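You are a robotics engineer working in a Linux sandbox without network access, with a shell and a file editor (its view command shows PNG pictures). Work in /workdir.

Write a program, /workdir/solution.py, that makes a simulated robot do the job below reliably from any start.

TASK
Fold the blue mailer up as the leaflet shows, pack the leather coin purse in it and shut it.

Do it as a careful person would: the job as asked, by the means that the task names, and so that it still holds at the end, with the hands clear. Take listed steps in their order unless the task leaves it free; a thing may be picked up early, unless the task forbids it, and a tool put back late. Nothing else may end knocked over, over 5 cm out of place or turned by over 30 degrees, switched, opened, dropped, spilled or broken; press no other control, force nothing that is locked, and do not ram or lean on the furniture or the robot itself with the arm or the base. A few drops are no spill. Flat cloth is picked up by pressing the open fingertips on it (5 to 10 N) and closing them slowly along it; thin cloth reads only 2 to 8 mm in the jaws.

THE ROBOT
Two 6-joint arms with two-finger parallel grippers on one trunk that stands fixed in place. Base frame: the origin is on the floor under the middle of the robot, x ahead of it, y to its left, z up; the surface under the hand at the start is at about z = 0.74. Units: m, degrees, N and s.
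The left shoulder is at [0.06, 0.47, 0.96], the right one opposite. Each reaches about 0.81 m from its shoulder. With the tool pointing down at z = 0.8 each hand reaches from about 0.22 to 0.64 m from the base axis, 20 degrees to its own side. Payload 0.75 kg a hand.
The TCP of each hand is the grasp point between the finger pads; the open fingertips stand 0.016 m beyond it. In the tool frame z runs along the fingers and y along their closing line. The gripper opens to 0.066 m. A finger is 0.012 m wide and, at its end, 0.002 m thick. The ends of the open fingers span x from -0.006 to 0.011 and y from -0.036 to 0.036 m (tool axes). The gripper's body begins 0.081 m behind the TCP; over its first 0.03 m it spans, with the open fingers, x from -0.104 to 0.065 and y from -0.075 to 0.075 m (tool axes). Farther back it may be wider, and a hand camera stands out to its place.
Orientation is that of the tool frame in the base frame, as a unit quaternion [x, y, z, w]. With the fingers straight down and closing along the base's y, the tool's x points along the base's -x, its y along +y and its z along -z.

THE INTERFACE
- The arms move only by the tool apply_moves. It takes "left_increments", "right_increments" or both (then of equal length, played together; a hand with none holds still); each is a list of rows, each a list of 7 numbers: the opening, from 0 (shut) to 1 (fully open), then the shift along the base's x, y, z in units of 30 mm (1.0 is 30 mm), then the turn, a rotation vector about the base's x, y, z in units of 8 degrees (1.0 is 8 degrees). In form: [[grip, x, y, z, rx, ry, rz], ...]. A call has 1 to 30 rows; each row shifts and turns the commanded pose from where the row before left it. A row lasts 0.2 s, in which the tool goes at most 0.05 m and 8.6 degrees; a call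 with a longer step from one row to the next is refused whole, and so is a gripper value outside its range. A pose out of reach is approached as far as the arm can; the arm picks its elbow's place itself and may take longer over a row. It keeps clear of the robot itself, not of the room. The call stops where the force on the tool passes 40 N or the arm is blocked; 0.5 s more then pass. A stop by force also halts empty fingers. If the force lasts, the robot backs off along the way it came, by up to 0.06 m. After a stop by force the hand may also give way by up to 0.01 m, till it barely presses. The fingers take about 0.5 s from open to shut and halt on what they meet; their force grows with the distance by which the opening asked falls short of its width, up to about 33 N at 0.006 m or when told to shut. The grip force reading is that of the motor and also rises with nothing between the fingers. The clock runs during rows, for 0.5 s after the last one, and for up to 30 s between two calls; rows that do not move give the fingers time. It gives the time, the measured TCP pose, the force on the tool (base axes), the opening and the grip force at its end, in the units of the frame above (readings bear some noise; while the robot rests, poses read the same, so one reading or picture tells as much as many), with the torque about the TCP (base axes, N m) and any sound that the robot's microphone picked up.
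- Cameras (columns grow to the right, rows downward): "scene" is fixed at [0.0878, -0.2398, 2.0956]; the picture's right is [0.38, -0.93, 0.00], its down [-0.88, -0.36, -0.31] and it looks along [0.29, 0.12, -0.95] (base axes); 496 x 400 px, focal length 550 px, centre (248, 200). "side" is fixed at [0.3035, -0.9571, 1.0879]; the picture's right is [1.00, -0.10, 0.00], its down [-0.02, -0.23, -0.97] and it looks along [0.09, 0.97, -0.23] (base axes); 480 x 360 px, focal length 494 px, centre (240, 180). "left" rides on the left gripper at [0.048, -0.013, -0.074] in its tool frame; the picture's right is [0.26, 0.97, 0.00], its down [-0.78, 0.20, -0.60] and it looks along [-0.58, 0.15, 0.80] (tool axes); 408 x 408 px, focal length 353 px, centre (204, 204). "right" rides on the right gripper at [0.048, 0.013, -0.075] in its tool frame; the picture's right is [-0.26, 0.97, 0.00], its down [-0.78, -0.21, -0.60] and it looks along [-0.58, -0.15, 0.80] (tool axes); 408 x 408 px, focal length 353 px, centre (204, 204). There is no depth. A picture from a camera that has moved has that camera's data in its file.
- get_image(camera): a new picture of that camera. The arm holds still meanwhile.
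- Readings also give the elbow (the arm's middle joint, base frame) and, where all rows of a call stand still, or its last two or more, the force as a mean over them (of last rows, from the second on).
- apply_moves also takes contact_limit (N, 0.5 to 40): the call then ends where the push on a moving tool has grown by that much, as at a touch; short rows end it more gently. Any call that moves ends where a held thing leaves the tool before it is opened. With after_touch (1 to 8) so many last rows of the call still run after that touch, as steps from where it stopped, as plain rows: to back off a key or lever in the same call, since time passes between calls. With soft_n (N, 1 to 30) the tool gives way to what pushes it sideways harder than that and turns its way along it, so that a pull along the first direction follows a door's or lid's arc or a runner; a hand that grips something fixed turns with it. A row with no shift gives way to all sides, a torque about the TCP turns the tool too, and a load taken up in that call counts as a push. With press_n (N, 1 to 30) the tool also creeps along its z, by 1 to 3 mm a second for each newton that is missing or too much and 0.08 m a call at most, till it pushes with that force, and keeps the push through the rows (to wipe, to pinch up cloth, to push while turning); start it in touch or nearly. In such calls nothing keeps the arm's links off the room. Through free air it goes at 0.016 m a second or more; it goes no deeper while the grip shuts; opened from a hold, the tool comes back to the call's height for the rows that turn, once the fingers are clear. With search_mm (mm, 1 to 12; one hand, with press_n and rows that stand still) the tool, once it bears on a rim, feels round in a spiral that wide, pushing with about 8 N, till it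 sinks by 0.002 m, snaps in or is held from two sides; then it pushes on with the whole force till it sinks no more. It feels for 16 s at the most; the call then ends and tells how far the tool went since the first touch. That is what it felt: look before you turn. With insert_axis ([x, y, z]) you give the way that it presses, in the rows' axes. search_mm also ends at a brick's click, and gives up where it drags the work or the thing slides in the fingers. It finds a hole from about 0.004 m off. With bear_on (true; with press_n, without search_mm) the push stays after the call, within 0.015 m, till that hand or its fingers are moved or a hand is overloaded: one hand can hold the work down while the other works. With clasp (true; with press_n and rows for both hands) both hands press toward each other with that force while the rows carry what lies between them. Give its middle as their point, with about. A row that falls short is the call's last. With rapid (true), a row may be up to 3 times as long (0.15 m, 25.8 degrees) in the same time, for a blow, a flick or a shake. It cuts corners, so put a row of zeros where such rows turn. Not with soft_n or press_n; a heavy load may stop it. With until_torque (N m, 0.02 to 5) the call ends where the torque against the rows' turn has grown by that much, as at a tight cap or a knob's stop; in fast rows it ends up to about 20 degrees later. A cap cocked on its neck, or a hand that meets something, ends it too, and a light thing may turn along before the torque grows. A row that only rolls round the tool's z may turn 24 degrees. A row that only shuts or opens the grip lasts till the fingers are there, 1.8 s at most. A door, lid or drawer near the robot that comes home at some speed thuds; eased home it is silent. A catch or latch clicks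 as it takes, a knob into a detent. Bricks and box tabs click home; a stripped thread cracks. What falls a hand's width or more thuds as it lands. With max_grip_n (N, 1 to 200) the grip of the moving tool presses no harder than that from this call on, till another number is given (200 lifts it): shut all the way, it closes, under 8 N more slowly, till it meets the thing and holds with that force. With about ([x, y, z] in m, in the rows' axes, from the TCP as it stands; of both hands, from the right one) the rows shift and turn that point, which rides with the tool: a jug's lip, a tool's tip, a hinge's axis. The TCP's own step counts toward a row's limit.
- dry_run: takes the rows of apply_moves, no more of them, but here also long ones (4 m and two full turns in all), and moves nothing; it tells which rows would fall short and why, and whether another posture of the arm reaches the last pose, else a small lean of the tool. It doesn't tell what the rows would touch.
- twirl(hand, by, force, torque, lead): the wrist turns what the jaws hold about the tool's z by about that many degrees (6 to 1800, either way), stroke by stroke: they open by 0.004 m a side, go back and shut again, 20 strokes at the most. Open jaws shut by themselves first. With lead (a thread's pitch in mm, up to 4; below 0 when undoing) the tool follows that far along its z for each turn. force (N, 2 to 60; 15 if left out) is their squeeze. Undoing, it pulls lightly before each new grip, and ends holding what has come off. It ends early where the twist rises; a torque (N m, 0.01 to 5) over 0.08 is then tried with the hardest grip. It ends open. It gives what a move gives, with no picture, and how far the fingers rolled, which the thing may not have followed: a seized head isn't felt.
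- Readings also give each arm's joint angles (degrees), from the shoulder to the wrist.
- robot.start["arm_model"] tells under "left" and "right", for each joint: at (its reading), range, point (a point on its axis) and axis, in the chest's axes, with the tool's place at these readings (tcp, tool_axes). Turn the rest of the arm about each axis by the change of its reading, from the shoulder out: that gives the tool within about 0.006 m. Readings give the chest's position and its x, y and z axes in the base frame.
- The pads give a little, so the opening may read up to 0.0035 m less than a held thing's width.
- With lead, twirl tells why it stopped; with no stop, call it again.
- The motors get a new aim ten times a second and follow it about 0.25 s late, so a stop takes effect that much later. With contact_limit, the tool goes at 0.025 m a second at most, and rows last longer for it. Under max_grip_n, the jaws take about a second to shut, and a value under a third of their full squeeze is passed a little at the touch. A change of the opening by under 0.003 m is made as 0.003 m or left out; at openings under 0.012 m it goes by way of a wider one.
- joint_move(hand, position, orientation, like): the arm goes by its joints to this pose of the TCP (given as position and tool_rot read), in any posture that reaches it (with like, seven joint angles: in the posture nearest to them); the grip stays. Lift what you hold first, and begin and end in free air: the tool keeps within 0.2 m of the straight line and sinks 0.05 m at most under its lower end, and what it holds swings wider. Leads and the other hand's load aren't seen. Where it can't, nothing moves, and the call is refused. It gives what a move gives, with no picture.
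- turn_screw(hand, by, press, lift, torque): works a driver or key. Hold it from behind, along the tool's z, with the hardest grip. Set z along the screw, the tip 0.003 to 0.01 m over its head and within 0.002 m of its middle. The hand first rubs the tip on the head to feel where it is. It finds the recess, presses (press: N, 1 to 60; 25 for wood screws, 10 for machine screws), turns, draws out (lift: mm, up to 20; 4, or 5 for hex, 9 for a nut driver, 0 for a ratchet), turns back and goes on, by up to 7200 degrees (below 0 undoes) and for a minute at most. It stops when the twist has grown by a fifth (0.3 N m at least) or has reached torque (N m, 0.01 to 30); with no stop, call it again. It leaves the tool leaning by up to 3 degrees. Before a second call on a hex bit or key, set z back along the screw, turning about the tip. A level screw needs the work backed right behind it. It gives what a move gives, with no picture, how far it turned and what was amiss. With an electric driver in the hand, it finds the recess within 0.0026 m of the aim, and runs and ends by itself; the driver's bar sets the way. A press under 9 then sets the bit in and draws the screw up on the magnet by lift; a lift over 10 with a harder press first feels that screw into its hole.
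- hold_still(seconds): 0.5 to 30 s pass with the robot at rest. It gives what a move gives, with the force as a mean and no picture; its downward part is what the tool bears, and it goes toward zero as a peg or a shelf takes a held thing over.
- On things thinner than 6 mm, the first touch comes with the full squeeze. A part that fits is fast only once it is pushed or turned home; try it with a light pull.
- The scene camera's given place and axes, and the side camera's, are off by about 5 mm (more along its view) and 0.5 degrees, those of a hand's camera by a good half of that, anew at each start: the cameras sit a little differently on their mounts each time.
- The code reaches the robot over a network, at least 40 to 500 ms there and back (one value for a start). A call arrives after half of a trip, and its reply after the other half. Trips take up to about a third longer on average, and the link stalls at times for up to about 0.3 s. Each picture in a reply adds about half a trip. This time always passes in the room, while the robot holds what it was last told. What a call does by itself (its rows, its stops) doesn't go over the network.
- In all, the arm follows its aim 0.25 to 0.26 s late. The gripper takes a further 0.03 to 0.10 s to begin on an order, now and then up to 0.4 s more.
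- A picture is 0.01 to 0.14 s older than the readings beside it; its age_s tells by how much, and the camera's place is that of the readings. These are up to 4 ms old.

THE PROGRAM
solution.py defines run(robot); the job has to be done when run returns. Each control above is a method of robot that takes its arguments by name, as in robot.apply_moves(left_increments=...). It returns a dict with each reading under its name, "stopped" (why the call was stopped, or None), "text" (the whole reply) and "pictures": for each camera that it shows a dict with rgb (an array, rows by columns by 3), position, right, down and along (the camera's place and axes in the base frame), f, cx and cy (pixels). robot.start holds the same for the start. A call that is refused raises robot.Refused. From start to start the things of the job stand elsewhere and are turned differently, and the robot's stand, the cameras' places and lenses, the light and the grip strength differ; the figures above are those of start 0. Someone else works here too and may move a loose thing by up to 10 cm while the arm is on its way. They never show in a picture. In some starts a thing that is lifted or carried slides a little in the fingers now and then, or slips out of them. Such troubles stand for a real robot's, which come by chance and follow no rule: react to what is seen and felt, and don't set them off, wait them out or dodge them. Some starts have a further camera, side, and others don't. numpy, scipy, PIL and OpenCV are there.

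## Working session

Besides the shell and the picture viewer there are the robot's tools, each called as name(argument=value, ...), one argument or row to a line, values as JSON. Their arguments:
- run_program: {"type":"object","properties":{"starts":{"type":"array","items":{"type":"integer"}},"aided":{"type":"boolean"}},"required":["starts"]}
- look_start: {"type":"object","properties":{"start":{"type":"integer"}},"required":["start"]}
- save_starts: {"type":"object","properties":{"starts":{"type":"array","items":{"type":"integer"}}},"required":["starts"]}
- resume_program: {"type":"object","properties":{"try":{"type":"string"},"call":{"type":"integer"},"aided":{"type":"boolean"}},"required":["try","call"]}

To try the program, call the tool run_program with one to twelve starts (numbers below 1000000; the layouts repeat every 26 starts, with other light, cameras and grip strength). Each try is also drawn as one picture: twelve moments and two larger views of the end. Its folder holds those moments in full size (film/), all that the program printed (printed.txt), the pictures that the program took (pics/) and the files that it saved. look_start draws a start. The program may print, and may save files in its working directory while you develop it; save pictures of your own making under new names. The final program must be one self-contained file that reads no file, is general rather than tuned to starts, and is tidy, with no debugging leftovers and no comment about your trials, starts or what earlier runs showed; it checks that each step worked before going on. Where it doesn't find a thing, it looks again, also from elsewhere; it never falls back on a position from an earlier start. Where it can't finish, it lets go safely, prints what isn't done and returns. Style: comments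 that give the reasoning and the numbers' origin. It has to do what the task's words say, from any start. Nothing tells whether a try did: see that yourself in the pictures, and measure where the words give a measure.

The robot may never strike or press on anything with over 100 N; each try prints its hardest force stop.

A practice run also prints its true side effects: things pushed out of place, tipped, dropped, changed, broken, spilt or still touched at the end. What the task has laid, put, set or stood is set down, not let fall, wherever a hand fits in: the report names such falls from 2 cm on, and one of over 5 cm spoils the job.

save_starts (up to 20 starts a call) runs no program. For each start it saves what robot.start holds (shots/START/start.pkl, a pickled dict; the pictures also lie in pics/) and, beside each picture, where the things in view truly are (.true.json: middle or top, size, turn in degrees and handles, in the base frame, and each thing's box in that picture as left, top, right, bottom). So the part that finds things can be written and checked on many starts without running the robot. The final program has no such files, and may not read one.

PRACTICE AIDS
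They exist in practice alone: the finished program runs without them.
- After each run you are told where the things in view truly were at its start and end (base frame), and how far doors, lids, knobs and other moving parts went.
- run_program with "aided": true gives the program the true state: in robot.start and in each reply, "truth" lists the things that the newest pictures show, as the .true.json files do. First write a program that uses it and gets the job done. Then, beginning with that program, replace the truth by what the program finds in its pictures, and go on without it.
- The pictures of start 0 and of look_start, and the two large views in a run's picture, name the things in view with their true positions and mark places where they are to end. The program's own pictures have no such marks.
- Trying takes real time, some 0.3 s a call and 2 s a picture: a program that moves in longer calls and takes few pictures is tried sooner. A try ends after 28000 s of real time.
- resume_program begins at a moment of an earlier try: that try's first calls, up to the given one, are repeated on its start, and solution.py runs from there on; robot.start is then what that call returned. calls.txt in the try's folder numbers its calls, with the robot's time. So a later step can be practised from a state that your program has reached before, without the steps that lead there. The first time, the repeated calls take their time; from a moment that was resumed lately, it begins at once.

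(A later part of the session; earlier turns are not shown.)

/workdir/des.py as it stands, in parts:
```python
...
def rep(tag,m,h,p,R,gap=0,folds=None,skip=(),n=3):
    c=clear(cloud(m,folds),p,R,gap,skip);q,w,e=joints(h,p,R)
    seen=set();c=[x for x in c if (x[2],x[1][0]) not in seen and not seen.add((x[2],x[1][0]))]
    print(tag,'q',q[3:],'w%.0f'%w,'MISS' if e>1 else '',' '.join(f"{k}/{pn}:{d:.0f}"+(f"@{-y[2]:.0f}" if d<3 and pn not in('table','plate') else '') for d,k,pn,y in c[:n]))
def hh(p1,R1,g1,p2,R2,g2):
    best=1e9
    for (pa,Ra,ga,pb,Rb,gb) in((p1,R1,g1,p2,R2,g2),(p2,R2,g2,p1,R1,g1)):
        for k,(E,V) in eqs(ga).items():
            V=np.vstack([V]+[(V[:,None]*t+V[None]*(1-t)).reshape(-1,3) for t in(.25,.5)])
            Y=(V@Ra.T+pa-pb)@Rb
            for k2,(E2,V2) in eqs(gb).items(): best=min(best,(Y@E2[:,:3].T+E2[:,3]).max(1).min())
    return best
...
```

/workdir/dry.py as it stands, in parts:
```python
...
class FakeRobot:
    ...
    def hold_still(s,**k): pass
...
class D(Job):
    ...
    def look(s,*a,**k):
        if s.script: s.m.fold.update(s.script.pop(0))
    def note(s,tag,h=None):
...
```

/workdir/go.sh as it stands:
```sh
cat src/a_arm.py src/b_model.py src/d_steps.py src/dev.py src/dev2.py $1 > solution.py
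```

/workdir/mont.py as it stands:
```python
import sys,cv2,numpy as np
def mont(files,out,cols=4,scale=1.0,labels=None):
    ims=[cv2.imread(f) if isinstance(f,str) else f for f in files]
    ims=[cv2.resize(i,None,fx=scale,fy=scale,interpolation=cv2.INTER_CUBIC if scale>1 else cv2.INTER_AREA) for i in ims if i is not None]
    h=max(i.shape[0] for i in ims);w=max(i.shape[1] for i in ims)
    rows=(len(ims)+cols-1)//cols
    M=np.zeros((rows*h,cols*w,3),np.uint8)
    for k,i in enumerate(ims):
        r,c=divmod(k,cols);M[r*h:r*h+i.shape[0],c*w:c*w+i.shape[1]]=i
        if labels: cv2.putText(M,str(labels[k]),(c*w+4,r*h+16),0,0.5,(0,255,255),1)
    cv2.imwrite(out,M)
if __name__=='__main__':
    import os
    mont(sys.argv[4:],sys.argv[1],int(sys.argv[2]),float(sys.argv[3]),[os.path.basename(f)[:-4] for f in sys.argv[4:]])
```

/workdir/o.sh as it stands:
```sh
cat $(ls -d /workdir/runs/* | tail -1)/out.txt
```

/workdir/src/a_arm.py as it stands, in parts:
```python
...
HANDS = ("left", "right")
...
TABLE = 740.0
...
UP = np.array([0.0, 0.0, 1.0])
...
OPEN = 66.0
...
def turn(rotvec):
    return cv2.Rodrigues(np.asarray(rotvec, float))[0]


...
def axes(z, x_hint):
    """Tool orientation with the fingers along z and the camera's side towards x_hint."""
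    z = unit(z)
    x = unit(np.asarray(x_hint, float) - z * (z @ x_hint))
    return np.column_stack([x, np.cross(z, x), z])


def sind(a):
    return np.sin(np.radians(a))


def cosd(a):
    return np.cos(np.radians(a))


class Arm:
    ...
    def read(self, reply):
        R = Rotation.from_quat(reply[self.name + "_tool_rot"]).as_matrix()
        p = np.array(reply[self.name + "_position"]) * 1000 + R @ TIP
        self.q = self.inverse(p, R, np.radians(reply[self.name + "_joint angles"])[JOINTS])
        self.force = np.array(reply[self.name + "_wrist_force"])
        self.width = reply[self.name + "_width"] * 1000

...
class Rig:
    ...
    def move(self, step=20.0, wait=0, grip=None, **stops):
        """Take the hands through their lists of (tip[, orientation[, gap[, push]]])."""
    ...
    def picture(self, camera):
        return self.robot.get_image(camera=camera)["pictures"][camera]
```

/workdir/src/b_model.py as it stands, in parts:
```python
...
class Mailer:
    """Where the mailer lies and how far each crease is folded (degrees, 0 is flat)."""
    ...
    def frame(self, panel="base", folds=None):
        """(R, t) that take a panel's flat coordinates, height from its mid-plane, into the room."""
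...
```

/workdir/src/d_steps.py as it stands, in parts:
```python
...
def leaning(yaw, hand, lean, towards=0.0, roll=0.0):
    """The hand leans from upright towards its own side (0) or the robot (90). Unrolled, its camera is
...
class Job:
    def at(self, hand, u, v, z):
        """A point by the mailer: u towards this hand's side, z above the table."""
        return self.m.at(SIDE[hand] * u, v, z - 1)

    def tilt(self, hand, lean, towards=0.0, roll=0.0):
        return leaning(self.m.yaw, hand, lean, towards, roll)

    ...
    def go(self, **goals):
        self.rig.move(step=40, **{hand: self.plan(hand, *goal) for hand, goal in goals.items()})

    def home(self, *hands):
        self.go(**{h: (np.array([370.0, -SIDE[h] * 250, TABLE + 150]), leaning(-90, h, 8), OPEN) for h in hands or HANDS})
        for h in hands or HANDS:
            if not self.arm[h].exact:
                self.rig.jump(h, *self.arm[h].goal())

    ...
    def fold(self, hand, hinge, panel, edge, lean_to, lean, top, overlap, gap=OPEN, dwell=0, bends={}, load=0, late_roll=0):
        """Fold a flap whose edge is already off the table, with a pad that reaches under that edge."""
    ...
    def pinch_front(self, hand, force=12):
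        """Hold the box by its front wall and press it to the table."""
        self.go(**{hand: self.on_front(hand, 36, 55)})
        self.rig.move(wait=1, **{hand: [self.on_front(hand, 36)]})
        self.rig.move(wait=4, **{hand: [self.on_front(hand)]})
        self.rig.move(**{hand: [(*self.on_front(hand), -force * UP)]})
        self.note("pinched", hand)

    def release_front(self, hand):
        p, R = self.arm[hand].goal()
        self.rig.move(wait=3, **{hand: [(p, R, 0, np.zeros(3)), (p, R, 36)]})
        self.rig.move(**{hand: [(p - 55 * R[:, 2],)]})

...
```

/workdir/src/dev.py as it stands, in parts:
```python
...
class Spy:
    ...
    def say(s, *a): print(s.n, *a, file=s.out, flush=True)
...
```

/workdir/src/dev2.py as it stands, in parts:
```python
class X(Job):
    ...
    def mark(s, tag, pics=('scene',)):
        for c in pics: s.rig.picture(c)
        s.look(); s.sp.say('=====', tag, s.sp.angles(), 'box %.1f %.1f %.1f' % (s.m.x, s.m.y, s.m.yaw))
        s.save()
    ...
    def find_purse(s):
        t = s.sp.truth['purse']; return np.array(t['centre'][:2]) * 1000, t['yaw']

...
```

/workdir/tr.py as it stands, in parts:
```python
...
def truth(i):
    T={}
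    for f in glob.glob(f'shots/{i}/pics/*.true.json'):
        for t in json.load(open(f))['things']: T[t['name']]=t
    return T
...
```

```bash
cd /workdir; cat des.py; cat dry.py; cat t3.py; cat t1.py; cat e20.py; cat e22.py; ls runs/051_start20; ls runs/051_start20/pics | tail
```

```text
"""design-time clearance and reach"""
import pickle
exec(open('src/a_arm.py').read());exec(open('src/b_model.py').read())
from scipy.spatial import ConvexHull
np.set_printoptions(suppress=True,linewidth=200,precision=0)
ST=pickle.load(open('shots/20/start.pkl','rb'))
ARM={h:Arm(ST,h) for h in HANDS}
def box_(x0,x1,y0,y1,z0,z1): return np.array([(x,y,z) for x in(x0,x1) for y in(y0,y1) for z in(z0,z1)],float)
def parts(gap,hand='left'):
    P={};g=gap/2
    for s in(1,-1):
        P['f+' if s>0 else 'f-']=np.array([(0,g,16),(10,g,16),(0,g+2,16),(10,g+2,16),(-28,g+5,-50),(20,g+4,-29),(-28,g+33,-50),(20,g+23,-29),(-25,g+5,-70),(20,g+5,-70),(-25,g+42,-70),(20,g+42,-70)],float)*(1,s,1)
    P['rail']=box_(-30,25,-75,75,-111,-70);P['d405']=box_(-104,-25,-23,23,-135,-81);P['cam']=box_(25,65,-28,28,-111,-66);P['body']=box_(-45,45,-35,35,-200,-111)
    return {k:v-TIP for k,v in P.items()}
_E={}
def eqs(gap):
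    gap=round(gap)
    if gap not in _E: _E[gap]={k:(ConvexHull(v).equations,v) for k,v in parts(gap).items()}
    return _E[gap]
def grid(poly,d=3):
    poly=np.array(poly,'f4');lo,hi=poly.min(0),poly.max(0)
    G=[(u,v) for u in np.arange(lo[0],hi[0],2*d) for v in np.arange(lo[1],hi[1],2*d) if cv2.pointPolygonTest(poly,(float(u),float(v)),False)>0]
    for a,b in zip(poly,np.roll(poly,-1,0)): G+=list(np.linspace(a,b,int(np.linalg.norm(b-a)/1.5)+2))
    return np.c_[np.array(G),np.zeros(len(G))]
GRID={n:grid(p[3]) for n,p in PANELS.items()}
def cloud(m,folds=None):
    o={}
    for n in PANELS:
        R,t=m.frame(n,folds);o[n]=GRID[n]@R.T+t
    return o
def clear(C,p,R,gap,skip=()):
    """[(clearance, part, panel, point in tool frame from tip)]"""
    out=[]
    for n,X in C.items():
        if n in skip: continue
        Y=(X-p)@R
        for k,(E,V) in eqs(gap).items():
            d=(Y@E[:,:3].T+E[:,3]).max(1);i=d.argmin();out.append((d[i]-1,k,n,Y[i]))
    for k,(E,V) in eqs(gap).items():
        W=V@R.T+p
        if k[0]=='f': W=W[4:]
        out.append((W[:,2].min()-TABLE,k,'table',0))
        if k[0]!='f': out.append((np.maximum(W[:,0]-180,W[:,2]-960).min(),k,'plate',0))
    return sorted(out,key=lambda o:o[0])
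def joints(h,p,R):
    a=ARM[h];w=p-200*R[:,2];sh=a.points[1];az=np.arctan2(w[1]-sh[1],w[0]-sh[0])
    q0=np.radians(ST[h+'_joint angles'])[JOINTS];p0,R0=a.forward(q0);q=q0
    for x in glide((p0,R0,0,0),(p,R,0,0),40,15): q=a.inverse(x[0],x[1],q)
    return np.degrees(q),np.linalg.norm(w-sh),np.linalg.norm(a.forward(q)[0]-p)
def rep(tag,m,h,p,R,gap=0,folds=None,skip=(),n=3):
    c=clear(cloud(m,folds),p,R,gap,skip);q,w,e=joints(h,p,R)
    seen=set();c=[x for x in c if (x[2],x[1][0]) not in seen and not seen.add((x[2],x[1][0]))]
    print(tag,'q',q[3:],'w%.0f'%w,'MISS' if e>1 else '',' '.join(f"{k}/{pn}:{d:.0f}"+(f"@{-y[2]:.0f}" if d<3 and pn not in('table','plate') else '') for d,k,pn,y in c[:n]))
def hh(p1,R1,g1,p2,R2,g2):
    best=1e9
    for (pa,Ra,ga,pb,Rb,gb) in((p1,R1,g1,p2,R2,g2),(p2,R2,g2,p1,R1,g1)):
        for k,(E,V) in eqs(ga).items():
            V=np.vstack([V]+[(V[:,None]*t+V[None]*(1-t)).reshape(-1,3) for t in(.25,.5)])
            Y=(V@Ra.T+pa-pb)@Rb
            for k2,(E2,V2) in eqs(gb).items(): best=min(best,(Y@E2[:,:3].T+E2[:,3]).max(1).min())
    return best
def tilt(m,s,lean,az,roll=0):
    """hand leans by lean towards azimuth az (0 own side, 90 robot); roll 0: camera on the low side"""
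    d=np.array([s*cosd(az),-sind(az),0]);z=-sind(lean)*d-cosd(lean)*UP;x=cosd(lean)*d-sind(lean)*UP
    return m.frame()[0]@axes(z,x)@turn([0,0,np.radians(s*roll)])
def search(tag,m,h,p,gap=0,folds=None,skip=(),leans=range(0,91,10),azs=range(-60,151,15),rolls=(0,90,180,-90),n=6,other=None,cap=25):
    s=SIDE[h];C=cloud(m,folds);C={k:v[::2] for k,v in C.items()};out=[]
    for l in leans:
        for az in azs:
            for r in rolls:
                R=tilt(m,s,l,az,r);c=clear(C,p,R,gap,skip);out.append((min(cap,c[0][0]),l,az,r,c[0][1:3]))
    out.sort(key=lambda o:-o[0]);k=0;print(tag)
    for d,l,az,r,w in out:
        R=tilt(m,s,l,az,r);q,wd,e=joints(h,p,R)
        if e>1 or wd>585 or abs(q[4])<18: continue
        o=hh(p,R,gap,*other) if other else 99
        if o<5: continue
        print('   ',l,az,r,'clear %.0f'%d,w,'q',q[3:],'w%.0f'%wd,'hh%.0f'%o if other else '');k+=1
        if k>=n:break
"""design-time dry run: executes Job steps on a fake rig and reports clearances along the paths"""
exec(open('des.py').read());exec(open('src/d_steps.py').read())
class FakeRobot:
    start=ST
    def hold_still(s,**k): pass
class FakeRig(Rig):
    def __init__(s,job): super().__init__(FakeRobot());s.job=job;s.log=[]
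    def jump(s,*a): pass
    def move(s,step=20.,wait=0,grip=None,**stops):
        paths={h:s.path(h,v,step) for h,v in stops.items()}
        for k in range(max(map(len,paths.values()))):
            for h,p in paths.items():
                a=s.arm[h];t=p[min(k,len(p)-1)];a.row(*t);a.q=a.aim.copy()
            s.log.append({h:(*s.arm[h].goal(),s.arm[h].gap,np.degrees(s.arm[h].aim),h in paths) for h in HANDS})
        return True
class D(Job):
    def __init__(s,m): s.m=m;s.rig=FakeRig(s);s.arm=s.rig.arm;s.home();s.rig.log=[];s.script=[];s.bent={}
    def look(s,*a,**k):
        if s.script: s.m.fold.update(s.script.pop(0))
    def note(s,tag,h=None):
        L=s.rig.log;s.rig.log=[]
        if not L: return
        hhm=min(hh(*r['left'][:3],*r['right'][:3]) for r in L[::2]+L[-1:]);txt=f"{tag:9s} hh{hhm:.0f}"
        for h in HANDS:
            M=[r[h] for r in L if r[h][4]]
            if M:
                Q=np.array([r[3] for r in M]);w=max(np.linalg.norm(r[0]-200*r[1][:,2]-ARM[h].points[1]) for r in M)
                txt+=f" | {h[0]} q4 {Q[:,3].min():.0f}..{Q[:,3].max():.0f} q5 {Q[:,4].min():.0f}..{Q[:,4].max():.0f} q6 {Q[:,5].min():.0f}..{Q[:,5].max():.0f} w{w:.0f}"
        print(txt)
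        f=s.bent.get(tag);f=f.pop(0) if f else None
        for h in HANDS:
            c=clear(cloud(s.m,f),*L[-1][h][:3]);seen=set();c=[x for x in c if (x[2],x[1][0]) not in seen and not seen.add((x[2],x[1][0])) and x[0]<12]
            if c: print('      ',h[0],' '.join(f"{k}/{pn}:{d:.0f}" for d,k,pn,y in c[:5]))
exec(open('des.py').read())
exec(open('src/d_steps.py').read())
m=Mailer(395,0,-90);m.fold.update(back=90,front=90)
for h in ('right','left'):
  s=SIDE[h]
  for ears in (0,90):
    m.fold.update({f'{h} front ear':ears,f'{h} back ear':ears})
    for (u,v) in ((40,-10),(20,-10),(60,-5)):
        search(f'{h} ears{ears} u{u} v{v}',m,h,m.at(s*u,v,1),0,skip=('base',),leans=range(10,61,10),azs=(-15,0,15,30,45,60),n=3)
exec(open('dry.py').read())
j=D(Mailer(395,0,-90));j.m.fold.update(back=83,front=90);j.m.fold.update({f'{h} {w} ear':90 for h in HANDS for w in('front','back')});j.script=[{},{'left top':6,'left inner':6,'left outer':3}]
f=lambda a,b:{'left outer':a,'left top':b/2,'left inner':b/2}
j.bent={'peeled':[f(20,40)],'up':[f(90,60)],'behind':[f(48,30)],'over':[f(90,70)],'down':[f(90,90),f(90,125),f(90,165)],'pinched':[{},f(90,180)]}
j.side('left')
RESUME=('028_start20',17)
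def steps(j):
    j.rig.picture('scene')
    j.back_wall();j.mark('back',('scene','side'))
    j.slide(400,0,-90,155,-15);j.home();j.mark('slid')
    j.crease_front();j.mark('creased')
    j.front_wall();j.mark('front',('scene','side'))
    j.ears('left');j.mark('ears left',('scene','side'))
    j.ears('right');j.mark('ears right',('scene','side'))
RESUME=('028_start20',17)
def steps(j):
    h='right';rig=j.rig;a=j.arm[h]
    j.hold('left',30,0,j.tilt('left',40));j.look()
    R=j.tilt(h,12,0,-90)
    def st(u,z,v=0,push=0): return (j.at(h,u-20*cosd(12),v,z+20*sind(12)),R,40,-push*UP)
    j.go(right=st(72,25)[:3])
    rig.move(step=3,right=[st(72,0)])
    for u in np.arange(73,92,1.5):
        rig.move(right=[st(u,-1)]);p=j.m.frame()[0].T@(a.pose()[0]-j.m.at(0,0,-1))
        j.sp.say('u %.1f pad %.2f z %.2f'%(u,p[0]+20*cosd(12),p[2]-20*sind(12)),a.force)
        if u in(79,82): rig.picture('right')
    j.note('end',h)
calls.txt
film
film.png
log.pkl
out.txt
pics
printed.txt
solution.py
state228.pkl
state232.pkl
state233.pkl
state235.pkl
state237.pkl
state238.pkl
state239.pkl
state240.pkl
state241.pkl
state242.pkl
state243.pkl
state244.pkl
state245.pkl
state246.pkl
state247.pkl
state248.pkl
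state249.pkl
state250.pkl
state251.pkl
state256.pkl
274_scene.json
274_scene.png
275_scene.json
275_scene.png
308_scene.json
308_scene.png
309_side.json
309_side.png
```

View /workdir/start0/pics/000_scene.png

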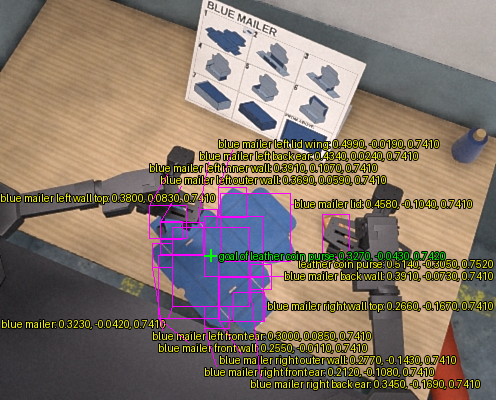

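```bash
cd /workdir && python3 mont.py v/a.png 2 2 runs/051_start20/pics/308_scene.png runs/051_start20/pics/309_side.png; cat runs/051_start20/out.txt | tail -5; python3 - <<'E'
import pickle
s=pickle.load(open('/workdir/runs/051_start20/state256.pkl','rb'))
for k,t in s['truth'].items(): print(k,{a:b for a,b in t.items() if a!='box'})
E
```

```text
249 over r at [ 84.2 -11.8  66.6] err [1.7 2.2 0.6] F [-1.  2. -7.] w2.2 back=90 front=89 LBE=89 LFE=89 LI=87 LO=89 LT=92 RBE=89 RFE=89 RI=92 RO=89 RT=87 | 396 -2 -90.6 
250 pressed r at [ 82.7 -12.2  49. ] err [ 0.2  1.8 -0. ] F [-8.  6. 24.] w2.2 back=90 front=89 LBE=89 LFE=89 LI=87 LO=89 LT=92 RBE=90 RFE=90 RI=84 RO=90 RT=95 | 396 -2 -90.7 
251 off r at [ 86.1 -11.8  76.7] err [3.6 2.2 1.7] F [-0. -0. -7.] w2.2 back=90 front=89 LBE=89 LFE=89 LI=87 LO=89 LT=92 RBE=89 RFE=89 RI=84 RO=89 RT=95 | 396 -2 -90.8 
251 True
256 ===== side right back=90? front=89? LBE=89 LFE=89 LI=87 LO=89 LT=92 RBE=89 RFE=89 RI=84 RO=89 RT=95 box 395.5 -2.4 -90.8
base {'name': 'blue mailer', 'centre': [0.395, -0.002, 0.741], 'size': [0.174, 0.102, 0.002], 'yaw': -91.0, 'tilt': 0, 'foot_top_z': [0.74, 0.742]}
purse {'name': 'leather coin purse', 'centre': [0.499, -0.337, 0.752], 'size': [0.104, 0.05, 0.024], 'yaw': 91.0, 'tilt': 0, 'foot_top_z': [0.74, 0.764]}
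inside {'name': 'blue mailer inside', 'top': [0.399, -0.002, 0.742], 'size': [0.132, 0.076], 'yaw': -91.0}
left outer {'name': 'blue mailer left outer wall', 'centre': [0.397, 0.085, 0.765], 'moves': 'turns', 'axis': [1.0, -0.01, 0.0], 'pivot': [0.397, 0.085, 0.741], 'now': 89.4, 'shut_open': [90.0, 0.0]}
left top {'name': 'blue mailer left wall top', 'centre': [0.397, 0.082, 0.789], 'moves': 'turns', 'axis': [1.0, -0.01, 0.0], 'pivot': [0.397, 0.085, 0.789], 'now': 92.5, 'shut_open': [90.0, 0.0]}
left inner {'name': 'blue mailer left inner wall', 'centre': [0.397, 0.079, 0.765], 'handles': [[0.397, 0.078, 0.75]], 'moves': 'turns', 'axis': [1.0, -0.01, 0.0], 'pivot': [0.397, 0.079, 0.789], 'now': 86.6, 'shut_open': [90.0, 0.0]}
left front ear {'name': 'blue mailer left front ear', 'centre': [0.367, 0.082, 0.764], 'handles': [[0.384, 0.082, 0.76]], 'moves': 'turns', 'axis': [0.02, 0.0, -1.0], 'pivot': [0.345, 0.082, 0.766], 'now': 89.4, 'shut_open': [90.0, 0.0]}
left back ear {'name': 'blue mailer left back ear', 'centre': [0.426, 0.082, 0.764], 'handles': [[0.409, 0.082, 0.76]], 'moves': 'turns', 'axis': [0.0, 0.0, 1.0], 'pivot': [0.448, 0.081, 0.766], 'now': 89.4, 'shut_open': [90.0, 0.0]}
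front {'name': 'blue mailer front wall', 'centre': [0.344, -0.002, 0.765], 'moves': 'turns', 'axis': [0.01, 1.0, 0.0], 'pivot': [0.344, -0.002, 0.741], 'now': np.float64(89.24553976683822), 'shut_open': [90.0, 0.0]}
back {'name': 'blue mailer back wall', 'centre': [0.447, -0.003, 0.765], 'moves': 'turns', 'axis': [-0.01, -1.0, 0.0], 'pivot': [0.447, -0.003, 0.741], 'now': np.float64(89.98076856028378), 'shut_open': [90.0, 0.0]}
left wing {'name': 'blue mailer left lid wing', 'centre': [0.448, 0.091, 0.84], 'handles': [[0.449, 0.105, 0.851]], 'moves': 'turns', 'axis': [0.01, 0.0, 1.0], 'pivot': [0.448, 0.074, 0.837], 'now': 0.0, 'shut_open': [90.0, 0.0]}
lid {'name': 'blue mailer lid', 'centre': [0.446, -0.005, 0.839], 'moves': 'turns', 'axis': [-0.02, -1.0, 0.0], 'pivot': [0.445, -0.005, 0.789], 'now': np.float64(-0.5672884739881734), 'shut_open': [90.0, 0.0]}
right outer {'name': 'blue mailer right outer wall', 'centre': [0.394, -0.09, 0.765], 'moves': 'turns', 'axis': [-1.0, 0.01, 0.0], 'pivot': [0.394, -0.089, 0.741], 'now': 89.4, 'shut_open': [90.0, 0.0]}
right front ear {'name': 'blue mailer right front ear', 'centre': [0.365, -0.086, 0.764], 'handles': [[0.382, -0.087, 0.76]], 'moves': 'turns', 'axis': [-0.02, 0.0, 1.0], 'pivot': [0.343, -0.086, 0.766], 'now': 89.4, 'shut_open': [90.0, 0.0]}
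right back ear {'name': 'blue mailer right back ear', 'centre': [0.424, -0.087, 0.764], 'handles': [[0.406, -0.087, 0.76]], 'moves': 'turns', 'axis': [0.0, 0.0, -1.0], 'pivot': [0.446, -0.087, 0.766], 'now': 89.4, 'shut_open': [90.0, 0.0]}
right inner {'name': 'blue mailer right inner wall', 'centre': [0.394, -0.084, 0.765], 'handles': [[0.394, -0.083, 0.75]], 'moves': 'turns', 'axis': [-1.0, 0.01, 0.0], 'pivot': [0.394, -0.084, 0.788], 'now': 84.3, 'shut_open': [90.0, 0.0]}
right top {'name': 'blue mailer right wall top', 'centre': [0.394, -0.087, 0.789], 'moves': 'turns', 'axis': [-1.0, 0.01, 0.0], 'pivot': [0.394, -0.09, 0.789], 'now': 94.8, 'shut_open': [90.0, 0.0]}
right wing {'name': 'blue mailer right lid wing', 'centre': [0.446, -0.097, 0.84], 'handles': [[0.446, -0.111, 0.851]], 'moves': 'turns', 'axis': [-0.01, 0.0, -1.0], 'pivot': [0.446, -0.08, 0.837], 'now': 0.0, 'shut_open': [90.0, 0.0]}
tuck {'name': 'blue mailer tuck flap', 'centre': [0.448, -0.003, 0.909], 'handles': [[0.448, -0.003, 0.921]], 'moves': 'turns', 'axis': [-0.01, -1.0, 0.0], 'pivot': [0.448, -0.003, 0.888], 'now': 0.2, 'shut_open': [90.0, 0.0]}
mailer leaflet {'name': 'mailer leaflet', 'centre': [0.738, 0.024, 0.873], 'size': [0.42, 0.193, 0.265], 'yaw': -93.0, 'tilt': 0, 'foot_top_z': [0.74, 1.005]}
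```

View /workdir/v/a.png

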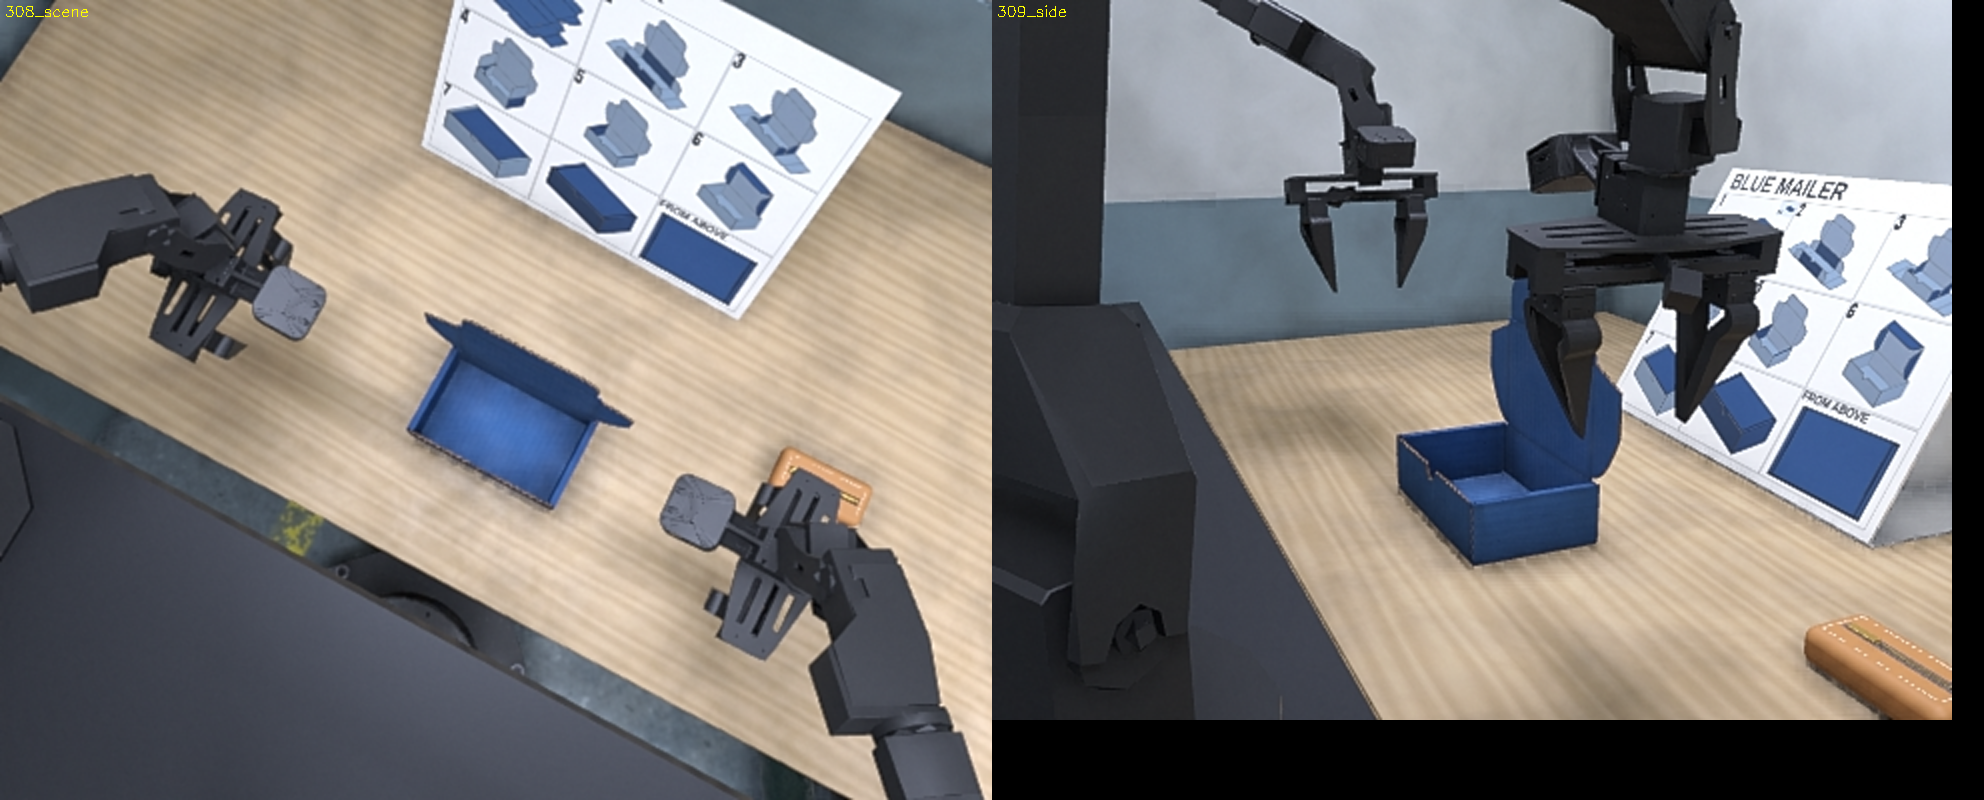

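```bash
cd /workdir
cat > t4.py <<'E'
exec(open('des.py').read())
exec(open('src/d_steps.py').read())
m=Mailer(395,0,-90);m.fold.update(back=90,front=90)
for h in HANDS:
    for n in ('front ear','back ear','outer','top','inner'): m.fold[h+' '+n]=90
hold=(m.at(-31,-51.2,28),leaning(-90,'left',46),0)
for slant in (0,15):
  for lid,tuck in ((0,0),(-25,30),(-55,60),(-55,110),(-55,135),(-30,110),(-30,135),(-30,60)):
    f=dict(lid=lid,tuck=tuck);F=m.frame('tuck',f)[0]
    R=axes(F@(-cosd(slant),-sind(slant),0),-F[:,1]);p=m.at(52,198.4+24,0,'tuck',f)
    rep(f'{slant} {lid} {tuck} {p} hh{hh(p,R,0,*hold):.0f}',m,'right',p,R,0,f,skip=('tuck',))
for lid,tuck in ((-25,0),(-25,55),(-30,60),(-30,80),(-35,80)):
  for lam in (0,8):
    for z in (14,40,70):
        R=leaning(-90,'right',lam,90,-90*1)
        R=turn(np.radians(lam)*m.frame()[0][:,0])@leaning(-90,'right',0)
        rep(f'{lid} {tuck} lam{lam} z{z}',m,'right',m.at(0,4,z-1),R,56,dict(lid=lid,tuck=tuck),skip=('base',))
E
python3 t4.py
```

```text
0 0 0 [446. -52. 912.] hh70 q [ 112.   73. -143.] w446  f+/lid:12 f+/right wing:18 cam/right wing:18
0 -25 30 [486. -52. 903.] hh95 q [ 109.   72. -143.] w482  f+/lid:12 f+/right wing:17 cam/right wing:18
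0 -55 60 [526. -52. 870.] hh100 q [ 106.   73. -139.] w522  f+/lid:12 f+/right wing:14 cam/right wing:18
0 -55 110 [508. -52. 859.] hh88 q [-72. -73. -14.] w509  f+/right wing:-2@63 f+/lid:5 cam/right wing:18
0 -55 135 [504. -52. 850.] hh88 q [-251.   74.  139.] w507  f+/right wing:-11@63 f+/lid:-1@25 cam/right wing:18
0 -30 110 [472. -52. 879.] hh90 q [-249.   74.  136.] w474  f+/right wing:-2@63 f+/lid:5 cam/right wing:18
0 -30 135 [473. -52. 869.] hh92 q [111.  74. 110.] w476  f+/right wing:-11@63 f+/lid:-1@25 cam/right wing:18
0 -30 60 [484. -52. 896.] hh93 q [ 109.   73. -170.] w481  f+/lid:12 f+/right wing:14 cam/right wing:18
15 0 0 [446. -52. 912.] hh70 q [  98.   59. -131.] w447  f+/lid:18 f+/right wing:25 cam/right wing:31
15 -25 30 [486. -52. 903.] hh94 q [  96.   59. -132.] w478  f+/lid:18 f+/right wing:24 cam/right wing:31
15 -55 60 [526. -52. 870.] hh100 q [  93.   60. -129.] w515  f+/lid:18 f+/right wing:22 cam/right wing:29
15 -55 110 [508. -52. 859.] hh87 q [-62. -58. -21.] w469  f+/right wing:9 f+/lid:11 cam/right wing:22
15 -55 135 [504. -52. 850.] hh87 q [-233.   65.  127.] w464  f+/right wing:-3@62 f+/lid:3@22 cam/right wing:17
15 -30 110 [472. -52. 879.] hh84 q [-231.   65.  125.] w432  f+/right wing:9 f+/lid:11 cam/right wing:22
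15 -30 135 [473. -52. 869.] hh91 q [133.  73.  97.] w440  f+/right wing:-3@62 f+/lid:3@22 cam/right wing:17
15 -30 60 [484. -52. 896.] hh84 q [ 107.   56. -166.] w458  f+/lid:18 f+/right wing:22 cam/right wing:29
-25 0 lam0 z14 q [ -0.  75. -36.] w580  rail/lid:-3@89 f-/lid:-0@62 f-/back:-0@34
-25 0 lam0 z40 q [ -0.  78. -36.] w580  rail/lid:6 f-/lid:11 f-/back:11
-25 0 lam0 z70 q [ -0.  82. -36.] w582  rail/tuck:16 rail/lid:16 f-/lid:24
-25 0 lam8 z14 q [ -7.  66. -30.] w564  f+/front:-1@42 f-/lid:7 f-/back:7
-25 0 lam8 z40 q [ -7.  69. -31.] w564  f+/front:13 f-/lid:14 f-/back:14
-25 0 lam8 z70 q [ -7.  72. -31.] w566  f-/lid:24 rail/tuck:25 f-/back:27
-25 55 lam0 z14 q [ -0.  75. -36.] w580  rail/lid:-3@89 f-/lid:-0@62 f-/back:-0@34
-25 55 lam0 z40 q [ -0.  78. -36.] w580  rail/tuck:-2@125 rail/lid:6 f-/lid:11
-25 55 lam0 z70 q [ -0.  82. -36.] w582  rail/tuck:-8@105 f-/tuck:4 rail/lid:16
-25 55 lam8 z14 q [ -7.  66. -30.] w564  f+/front:-1@42 f-/lid:7 f-/back:7
-25 55 lam8 z40 q [ -7.  69. -31.] w564  rail/tuck:11 f+/front:13 f-/lid:14
-25 55 lam8 z70 q [ -7.  72. -31.] w566  rail/tuck:6 f-/tuck:8 f-/lid:24
-30 60 lam0 z14 q [ -0.  75. -36.] w580  f-/lid:-0@34 f-/back:-0@34 rail/lid:1@86
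-30 60 lam0 z40 q [ -0.  78. -36.] w580  rail/tuck:3 rail/lid:10 f-/lid:11
-30 60 lam0 z70 q [ -0.  82. -36.] w582  rail/tuck:0@101 f-/tuck:8 rail/lid:21
-30 60 lam8 z14 q [ -7.  66. -30.] w564  f+/front:-1@42 f-/lid:7 f-/back:7
-30 60 lam8 z40 q [ -7.  69. -31.] w564  f+/front:13 f-/lid:14 f-/back:14
-30 60 lam8 z70 q [ -7.  72. -31.] w566  rail/tuck:13 f-/tuck:15 f-/lid:25
-30 80 lam0 z14 q [ -0.  75. -36.] w580  f-/lid:-0@34 f-/back:-0@34 rail/lid:1@86
-30 80 lam0 z40 q [ -0.  78. -36.] w580  rail/tuck:-6@118 rail/lid:10 f-/lid:11
-30 80 lam0 z70 q [ -0.  82. -36.] w582  rail/tuck:-7@92 f-/tuck:1@88 rail/lid:21
-30 80 lam8 z14 q [ -7.  66. -30.] w564  f+/front:-1@42 f-/lid:7 f-/back:7
-30 80 lam8 z40 q [ -7.  69. -31.] w564  rail/tuck:5 f+/front:13 f-/lid:14
-30 80 lam8 z70 q [ -7.  72. -31.] w566  rail/tuck:3 f-/tuck:7 f-/lid:25
-35 80 lam0 z14 q [ -0.  75. -36.] w580  f-/lid:-0@34 f-/back:-0@34 rail/lid:6
-35 80 lam0 z40 q [ -0.  78. -36.] w580  rail/tuck:-1@120 f-/lid:11 f-/back:11
-35 80 lam0 z70 q [ -0.  82. -36.] w582  rail/tuck:-1@90 f-/tuck:3@90 f-/lid:24
-35 80 lam8 z14 q [ -7.  66. -30.] w564  f+/front:-1@42 f-/lid:7 f-/back:7
-35 80 lam8 z40 q [ -7.  69. -31.] w564  f+/front:13 f-/lid:14 f-/back:14
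-35 80 lam8 z70 q [ -7.  72. -31.] w566  rail/tuck:11 f-/tuck:17 f-/lid:25
```

```bash
cd /workdir && cat >> src/d_steps.py <<'E'

    def on_tuck(self, lid, tuck, gap=0, back=0.0):
        folds = {"lid": lid, "tuck": tuck}
        frame = self.m.frame("tuck", folds)[0]
        R = axes(frame @ (-cosd(15), -sind(15), 0), frame[:, 1])
        return self.m.at(54, 222, 0, "tuck", folds) - back * R[:, 2], R, gap

    def crease_tuck(self, wide=-62, top=130):
        """Take the tuck flap by its end, swing the lid wide open by it and roll the flap in."""
        rig = self.rig
        start = np.array([self.m.fold["lid"], self.m.fold["tuck"]])
        self.go(right=self.on_tuck(*start, 36, 50))
        rig.move(wait=1, right=[self.on_tuck(*start, 36)])
        rig.move(wait=4, right=[self.on_tuck(*start)])
        self.note("gripped", "right")
        rig.move(step=10, right=[self.on_tuck(*a) for a in np.linspace(start, (wide, 65), 8)])
        self.note("wide", "right")
        rig.move(step=10, right=[self.on_tuck(wide, a) for a in np.linspace(70, top, 6)])
        self.note("rolled", "right")
        rig.robot.hold_still(seconds=15)
        self.note("rolled", "right")
        rest = 0.62 * np.array([wide + 13, top - 13])
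        rig.move(step=10, right=[self.on_tuck(*a) for a in np.linspace((wide, top), rest, 6)])
        self.note("back", "right")
        rig.move(wait=3, right=[self.on_tuck(*rest, 30)])
        rig.move(right=[self.on_tuck(*rest, 30, 50)])
        self.note("rest")

    def pack(self):
        (x, y), yaw = self.find_purse()
        yaw = (yaw + 90 + 90) % 180 - 90 - 90
        R = axes(-UP, (cosd(yaw), sind(yaw), 0))
        rig = self.rig
        self.go(right=(np.array([x, y, TABLE + 70]), R, OPEN))
        rig.move(step=10, right=[((x, y, TABLE + 11),)])
        rig.move(wait=5, right=[((x, y, TABLE + 11), R, 44)])
        self.note("purse", "right")
        rig.move(right=[((x, y, TABLE + 85),)])
        R = turn(np.radians(3) * self.m.frame()[0][:, 0]) @ self.tilt("right", 0)
        rig.move(right=[(self.at("right", 130, -15, 85), R), (self.at("right", 0, -15, 85), R)])
        self.note("over", "right")
        rig.move(step=8, right=[(self.at("right", 0, -8, 60),), (self.at("right", 0, 2, 35),), (self.at("right", 0, 2, 14),)])
        self.note("in", "right")
        rig.move(wait=3, right=[(self.at("right", 0, 2, 14), R, 55)])
        self.note("open", "right")
        rig.move(step=8, right=[(self.at("right", 0, 2, 35),), (self.at("right", 0, -12, 70),), (self.at("right", 60, -20, 100),)])
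        self.note("out", "right")
E
cat > e23.py <<'E'
RESUME=('051_start20',256)
def steps(j):
    j.rig.picture('scene');j.look();j.look()
    j.pinch_front('left');j.look()
    j.crease_tuck();j.release_front('left');j.home();j.mark('tuck',('scene','side'))
    j.pack();j.home();j.mark('packed',('scene','side'));j.sp.say(j.sp.truth['purse'])
E
sh go.sh e23.py
```

```text
(no output)
```

resume_program(
  try="051_start20",
  call=256,
  aided=true,
)

```text
start 20: the program ran to its end; ended at 693 s after 32 calls; force stops 0; side effects: none; picture: runs/052_start20/film.png
truly, at the start (base frame, m): blue mailer middle [0.383, 0.064, 0.741], turned -94.0 degrees; leather coin purse middle [0.456, -0.198, 0.752], turned 50.0 degrees; blue mailer inside top [0.387, 0.063, 0.742], turned -94.0 degrees; blue mailer left outer wall middle [0.391, 0.174, 0.741], turned to -0.0 degrees (shut 90.0, open 0.0); blue mailer left wall top middle [0.393, 0.201, 0.741], turned to -0.0 degrees (shut 90.0, open 0.0); blue mailer left inner wall middle [0.395, 0.226, 0.741], turned to 0.0 degrees (shut 90.0, open 0.0); blue mailer left front ear middle [0.318, 0.175, 0.741], turned to -0.0 degrees (shut 90.0, open 0.0); blue mailer left back ear middle [0.464, 0.164, 0.741], turned to 0.0 degrees (shut 90.0, open 0.0); blue mailer front wall middle [0.309, 0.069, 0.741], turned to 0.0 degrees (shut 90.0, open 0.0); blue mailer back wall middle [0.458, 0.058, 0.741], turned to -0.0 degrees (shut 90.0, open 0.0); blue mailer left lid wing middle [0.54, 0.146, 0.741], turned to 0.0 degrees (shut 90.0, open 0.0); blue mailer lid middle [0.531, 0.052, 0.741], turned to -0.0 degrees (shut 90.0, open 0.0); blue mailer right outer wall middle [0.375, -0.047,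 0.741], turned to -0.0 degrees (shut 90.0, open 0.0); blue mailer right front ear middle [0.302, -0.037, 0.741], turned to -0.0 degrees (shut 90.0, open 0.0); blue mailer right back ear middle [0.448, -0.048, 0.741], turned to 0.0 degrees (shut 90.0, open 0.0); blue mailer right inner wall middle [0.371, -0.099, 0.741], turned to 0.0 degrees (shut 90.0, open 0.0)
truly, at the end (base frame, m): blue mailer middle [0.396, -0.003, 0.741], turned -91.0 degrees; leather coin purse middle [0.398, -0.001, 0.754], turned 89.0 degrees; blue mailer inside top [0.4, -0.003, 0.742], turned -91.0 degrees; blue mailer right lid wing middle [0.47, -0.098, 0.834], turned to -1.4 degrees (shut 90.0, open 0.0); blue mailer left lid wing middle [0.473, 0.09, 0.834], turned to 0.0 degrees (shut 90.0, open 0.0); blue mailer right wall top middle [0.395, -0.087, 0.789], turned to 94.8 degrees (shut 90.0, open 0.0); blue mailer left wall top middle [0.397, 0.082, 0.789], turned to 92.5 degrees (shut 90.0, open 0.0); blue mailer right outer wall middle [0.395, -0.09, 0.765], turned to 89.4 degrees (shut 90.0, open 0.0); blue mailer right front ear middle [0.365, -0.087, 0.764], turned to 89.4 degrees (shut 90.0, open 0.0); blue mailer right inner wall middle [0.395, -0.084, 0.765], turned to 84.4 degrees (shut 90.0, open 0.0); blue mailer left outer wall middle [0.398, 0.085, 0.765], turned to 89.4 degrees (shut 90.0, open 0.0); blue mailer left front ear middle [0.368, 0.082, 0.764], turned to 89.4 degrees (shut 90.0, open 0.0); blue mailer right back ear middle [0.424, -0.087, 0.764], turned to 89.4 degrees (shut 90.0, open 0.0); blue mailer left inner wall middle [0.397, 0.078, 0.765], turned to 86.6 degrees (shut 90.0, open 0.0); blue mailer left back ear middle [0.427, 0.081, 0.764],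 turned to 89.4 degrees (shut 90.0, open 0.0); blue mailer tuck flap middle [0.48, -0.004, 0.892], turned to 69.8 degrees (shut 90.0, open 0.0)
truly, parts that move: blue mailer left outer wall turns from 90 (shut) to 0 (open) degrees: -0 at the start, -0 to 89.4 on the way, 89.4 at the end; blue mailer left wall top turns from 90 (shut) to 0 (open) degrees: -0 at the start, -0 to 92.5 on the way, 92.5 at the end; blue mailer left inner wall turns from 90 (shut) to 0 (open) degrees: 0 at the start, 0 to 86.6 on the way, 86.6 at the end; blue mailer left front ear turns from 90 (shut) to 0 (open) degrees: -0 at the start, -0 to 89.4 on the way, 89.4 at the end; blue mailer left back ear turns from 90 (shut) to 0 (open) degrees: 0 at the start, 0 to 89.4 on the way, 89.4 at the end; blue mailer front wall turns from 90 (shut) to 0 (open) degrees: 0 at the start, 0 to 90.1 on the way, 89.2 at the end; blue mailer back wall turns from 90 (shut) to 0 (open) degrees: -0 at the start, -0 to 90.1 on the way, 89.9 at the end; blue mailer left lid wing turns from 90 (shut) to 0 (open) degrees: 0 at the start, 0 to 0 on the way, 0 at the end
```

```bash
cd /workdir && sh o.sh; ls runs | tail -1; ls runs/$(ls runs | tail -1)/pics
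```

```text
261 pinched l at [-28.  -51.3  27.6] err [ 3.  -0.1 -1.4] F [-1. -0. 15.] w1.9 back=90 front=89 LBE=89 LFE=89 LI=87 LO=89 LT=92 RBE=89? RFE=89 RI=84 RO=89 RT=95 | 396 -3 -90.7 1
265 gripped r at [ 53.2  51.5 170.8] err [-0.8 -0.7 -1. ] F [ 5. -9.  4.] w1.5 back=90 front=89 LBE=89 LFE=89 LI=87 LO=89 LT=92 RBE=89? RFE=89 RI=84 RO=90? RT=95 | 396 -3 -91.0 1
266 wide r at [ 53.4 139.2 124.6] err [-0.6  1.1  5.8] F [  5. -12.   8.] w1.5 back=86 front=89 LBE=89 LFE=89 LI=87 LO=89 LT=92 lid=-53 RBE=89? RFE=89 RI=84 RO=90? RT=95 tuck=59 | 397 -3 -90.7 
267 rolled r at [ 53.3 119.5 111. ] err [-0.7  2.1  6.9] F [-2.  4.  7.] w1.5 back=88 front=89 LBE=89 LFE=89 LI=87 LO=89 LT=92 lid=-55 RBE=89 RFE=89 RI=84 RO=90? RT=96? RW=-13 tuck=125 | 397 -3 -90.7 
268 rolled r at [ 53.3 119.5 111. ] err [-0.7  2.1  6.9] F [-2.  4.  7.] w1.5 back=90 front=89 LBE=89 LFE=89 LI=87 LO=89 LT=92 lid=-58 RBE=89 RFE=89 RI=84 RO=90? RT=96? RW=-14 tuck=126 | 397 -3 -90.8 
269 back r at [ 53.   85.6 153.4] err [-1.  -0.3  1.4] F [-4. 12. -3.] w1.5 back=90 front=89 LBE=89 LFE=89 LI=87 LO=89 LT=92 lid=-28 RBE=89? RFE=89 RI=84 RO=90? RT=95 tuck=70 | 396 -3 -90.9 
271 rest  back=90 front=89 LBE=89 LFE=89 LI=87 LO=89 LT=92 lid=-28? RBE=89? RFE=89 RI=84 RO=89 RT=95 tuck=70 | 396 -3 -90.8 
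277 ===== tuck back=91? front=89? LBE=89 LFE=89 LI=87 LO=89 LT=92 lid=-29? RBE=89 RFE=89 RI=84 RO=89 RT=95 tuck=70 box 396.3 -2.7 -90.9
280 purse r at [335.  107.1   8.1] err [ 2.4 -0.8 -2.9] F [-2.  4.  8.] w45.9 back=90? front=89? LBE=89 LFE=89 LI=87 LO=89 LT=92 lid=-28 RBE=89 RFE=89? RI=84 RO=89 RT=95 tuck=70 | 396 -3 -90.8 
282 over r at [  1.6 -16.4  82.8] err [ 1.6 -1.4 -2.2] F [ 18. -11.   0.] w45.9 back=90 front=89 LBE=89 LFE=89 LI=87 LO=89 LT=92 lid=-28 RBE=89? RFE=89 RI=84 RO=89 RT=95 tuck=70 | 396 -3 -90.8 
283 in r at [ 0.5  2.7 12.6] err [ 0.5  0.7 -1.4] F [-3.  1.  4.] w45.9 back=90 front=89 LBE=89 LFE=89 LI=87 LO=89 LT=92 lid=-28 RBE=89 RFE=89 RI=84 RO=89 RT=95 tuck=70? | 396 -3 -90.9 
284 open r at [ 1.   2.9 11.7] err [ 1.   0.9 -2.3] F [ 2. -2.  3.] w54.8 back=90 front=89 LBE=89 LFE=89 LI=87 LO=89 LT=92 lid=-28 RBE=89 RFE=89 RI=84 RO=89 RT=95 tuck=70? | 396 -3 -90.9 
285 out r at [ 59.9 -19.1  98.7] err [-0.1  0.9 -1.3] F [-16.  10.  -3.] w54.8 back=90 front=89 LBE=89? LFE=89 LI=87 LO=90? LT=92 lid=-28 RBE=89 RFE=89 RI=84 RO=89 RT=95 tuck=70 | 396 -3 -90.8 
288 ===== packed back=91? front=89? LBE=89 LFE=89 LI=87 LO=89 LT=92 lid=-29? RBE=89 RFE=89 RI=84 RO=89 RT=95 tuck=70 box 396.3 -2.7 -90.9
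288 {'name': 'leather coin purse', 'centre': [0.398, -0.001, 0.754], 'size': [0.104, 0.05, 0.024], 'yaw': 89.0, 'tilt': 0, 'foot_top_z': [0.742, 0.766]}
052_start20
311_side.json
311_side.png
312_scene.json
312_scene.png
332_scene.json
332_scene.png
333_side.json
333_side.png
343_scene.json
343_scene.png
344_side.json
344_side.png
```

```bash
cd /workdir && P=runs/052_start20/pics; python3 mont.py v/a.png 2 1.6 $P/332_scene.png $P/333_side.png $P/343_scene.png $P/344_side.png
```

```text
(no output)
```

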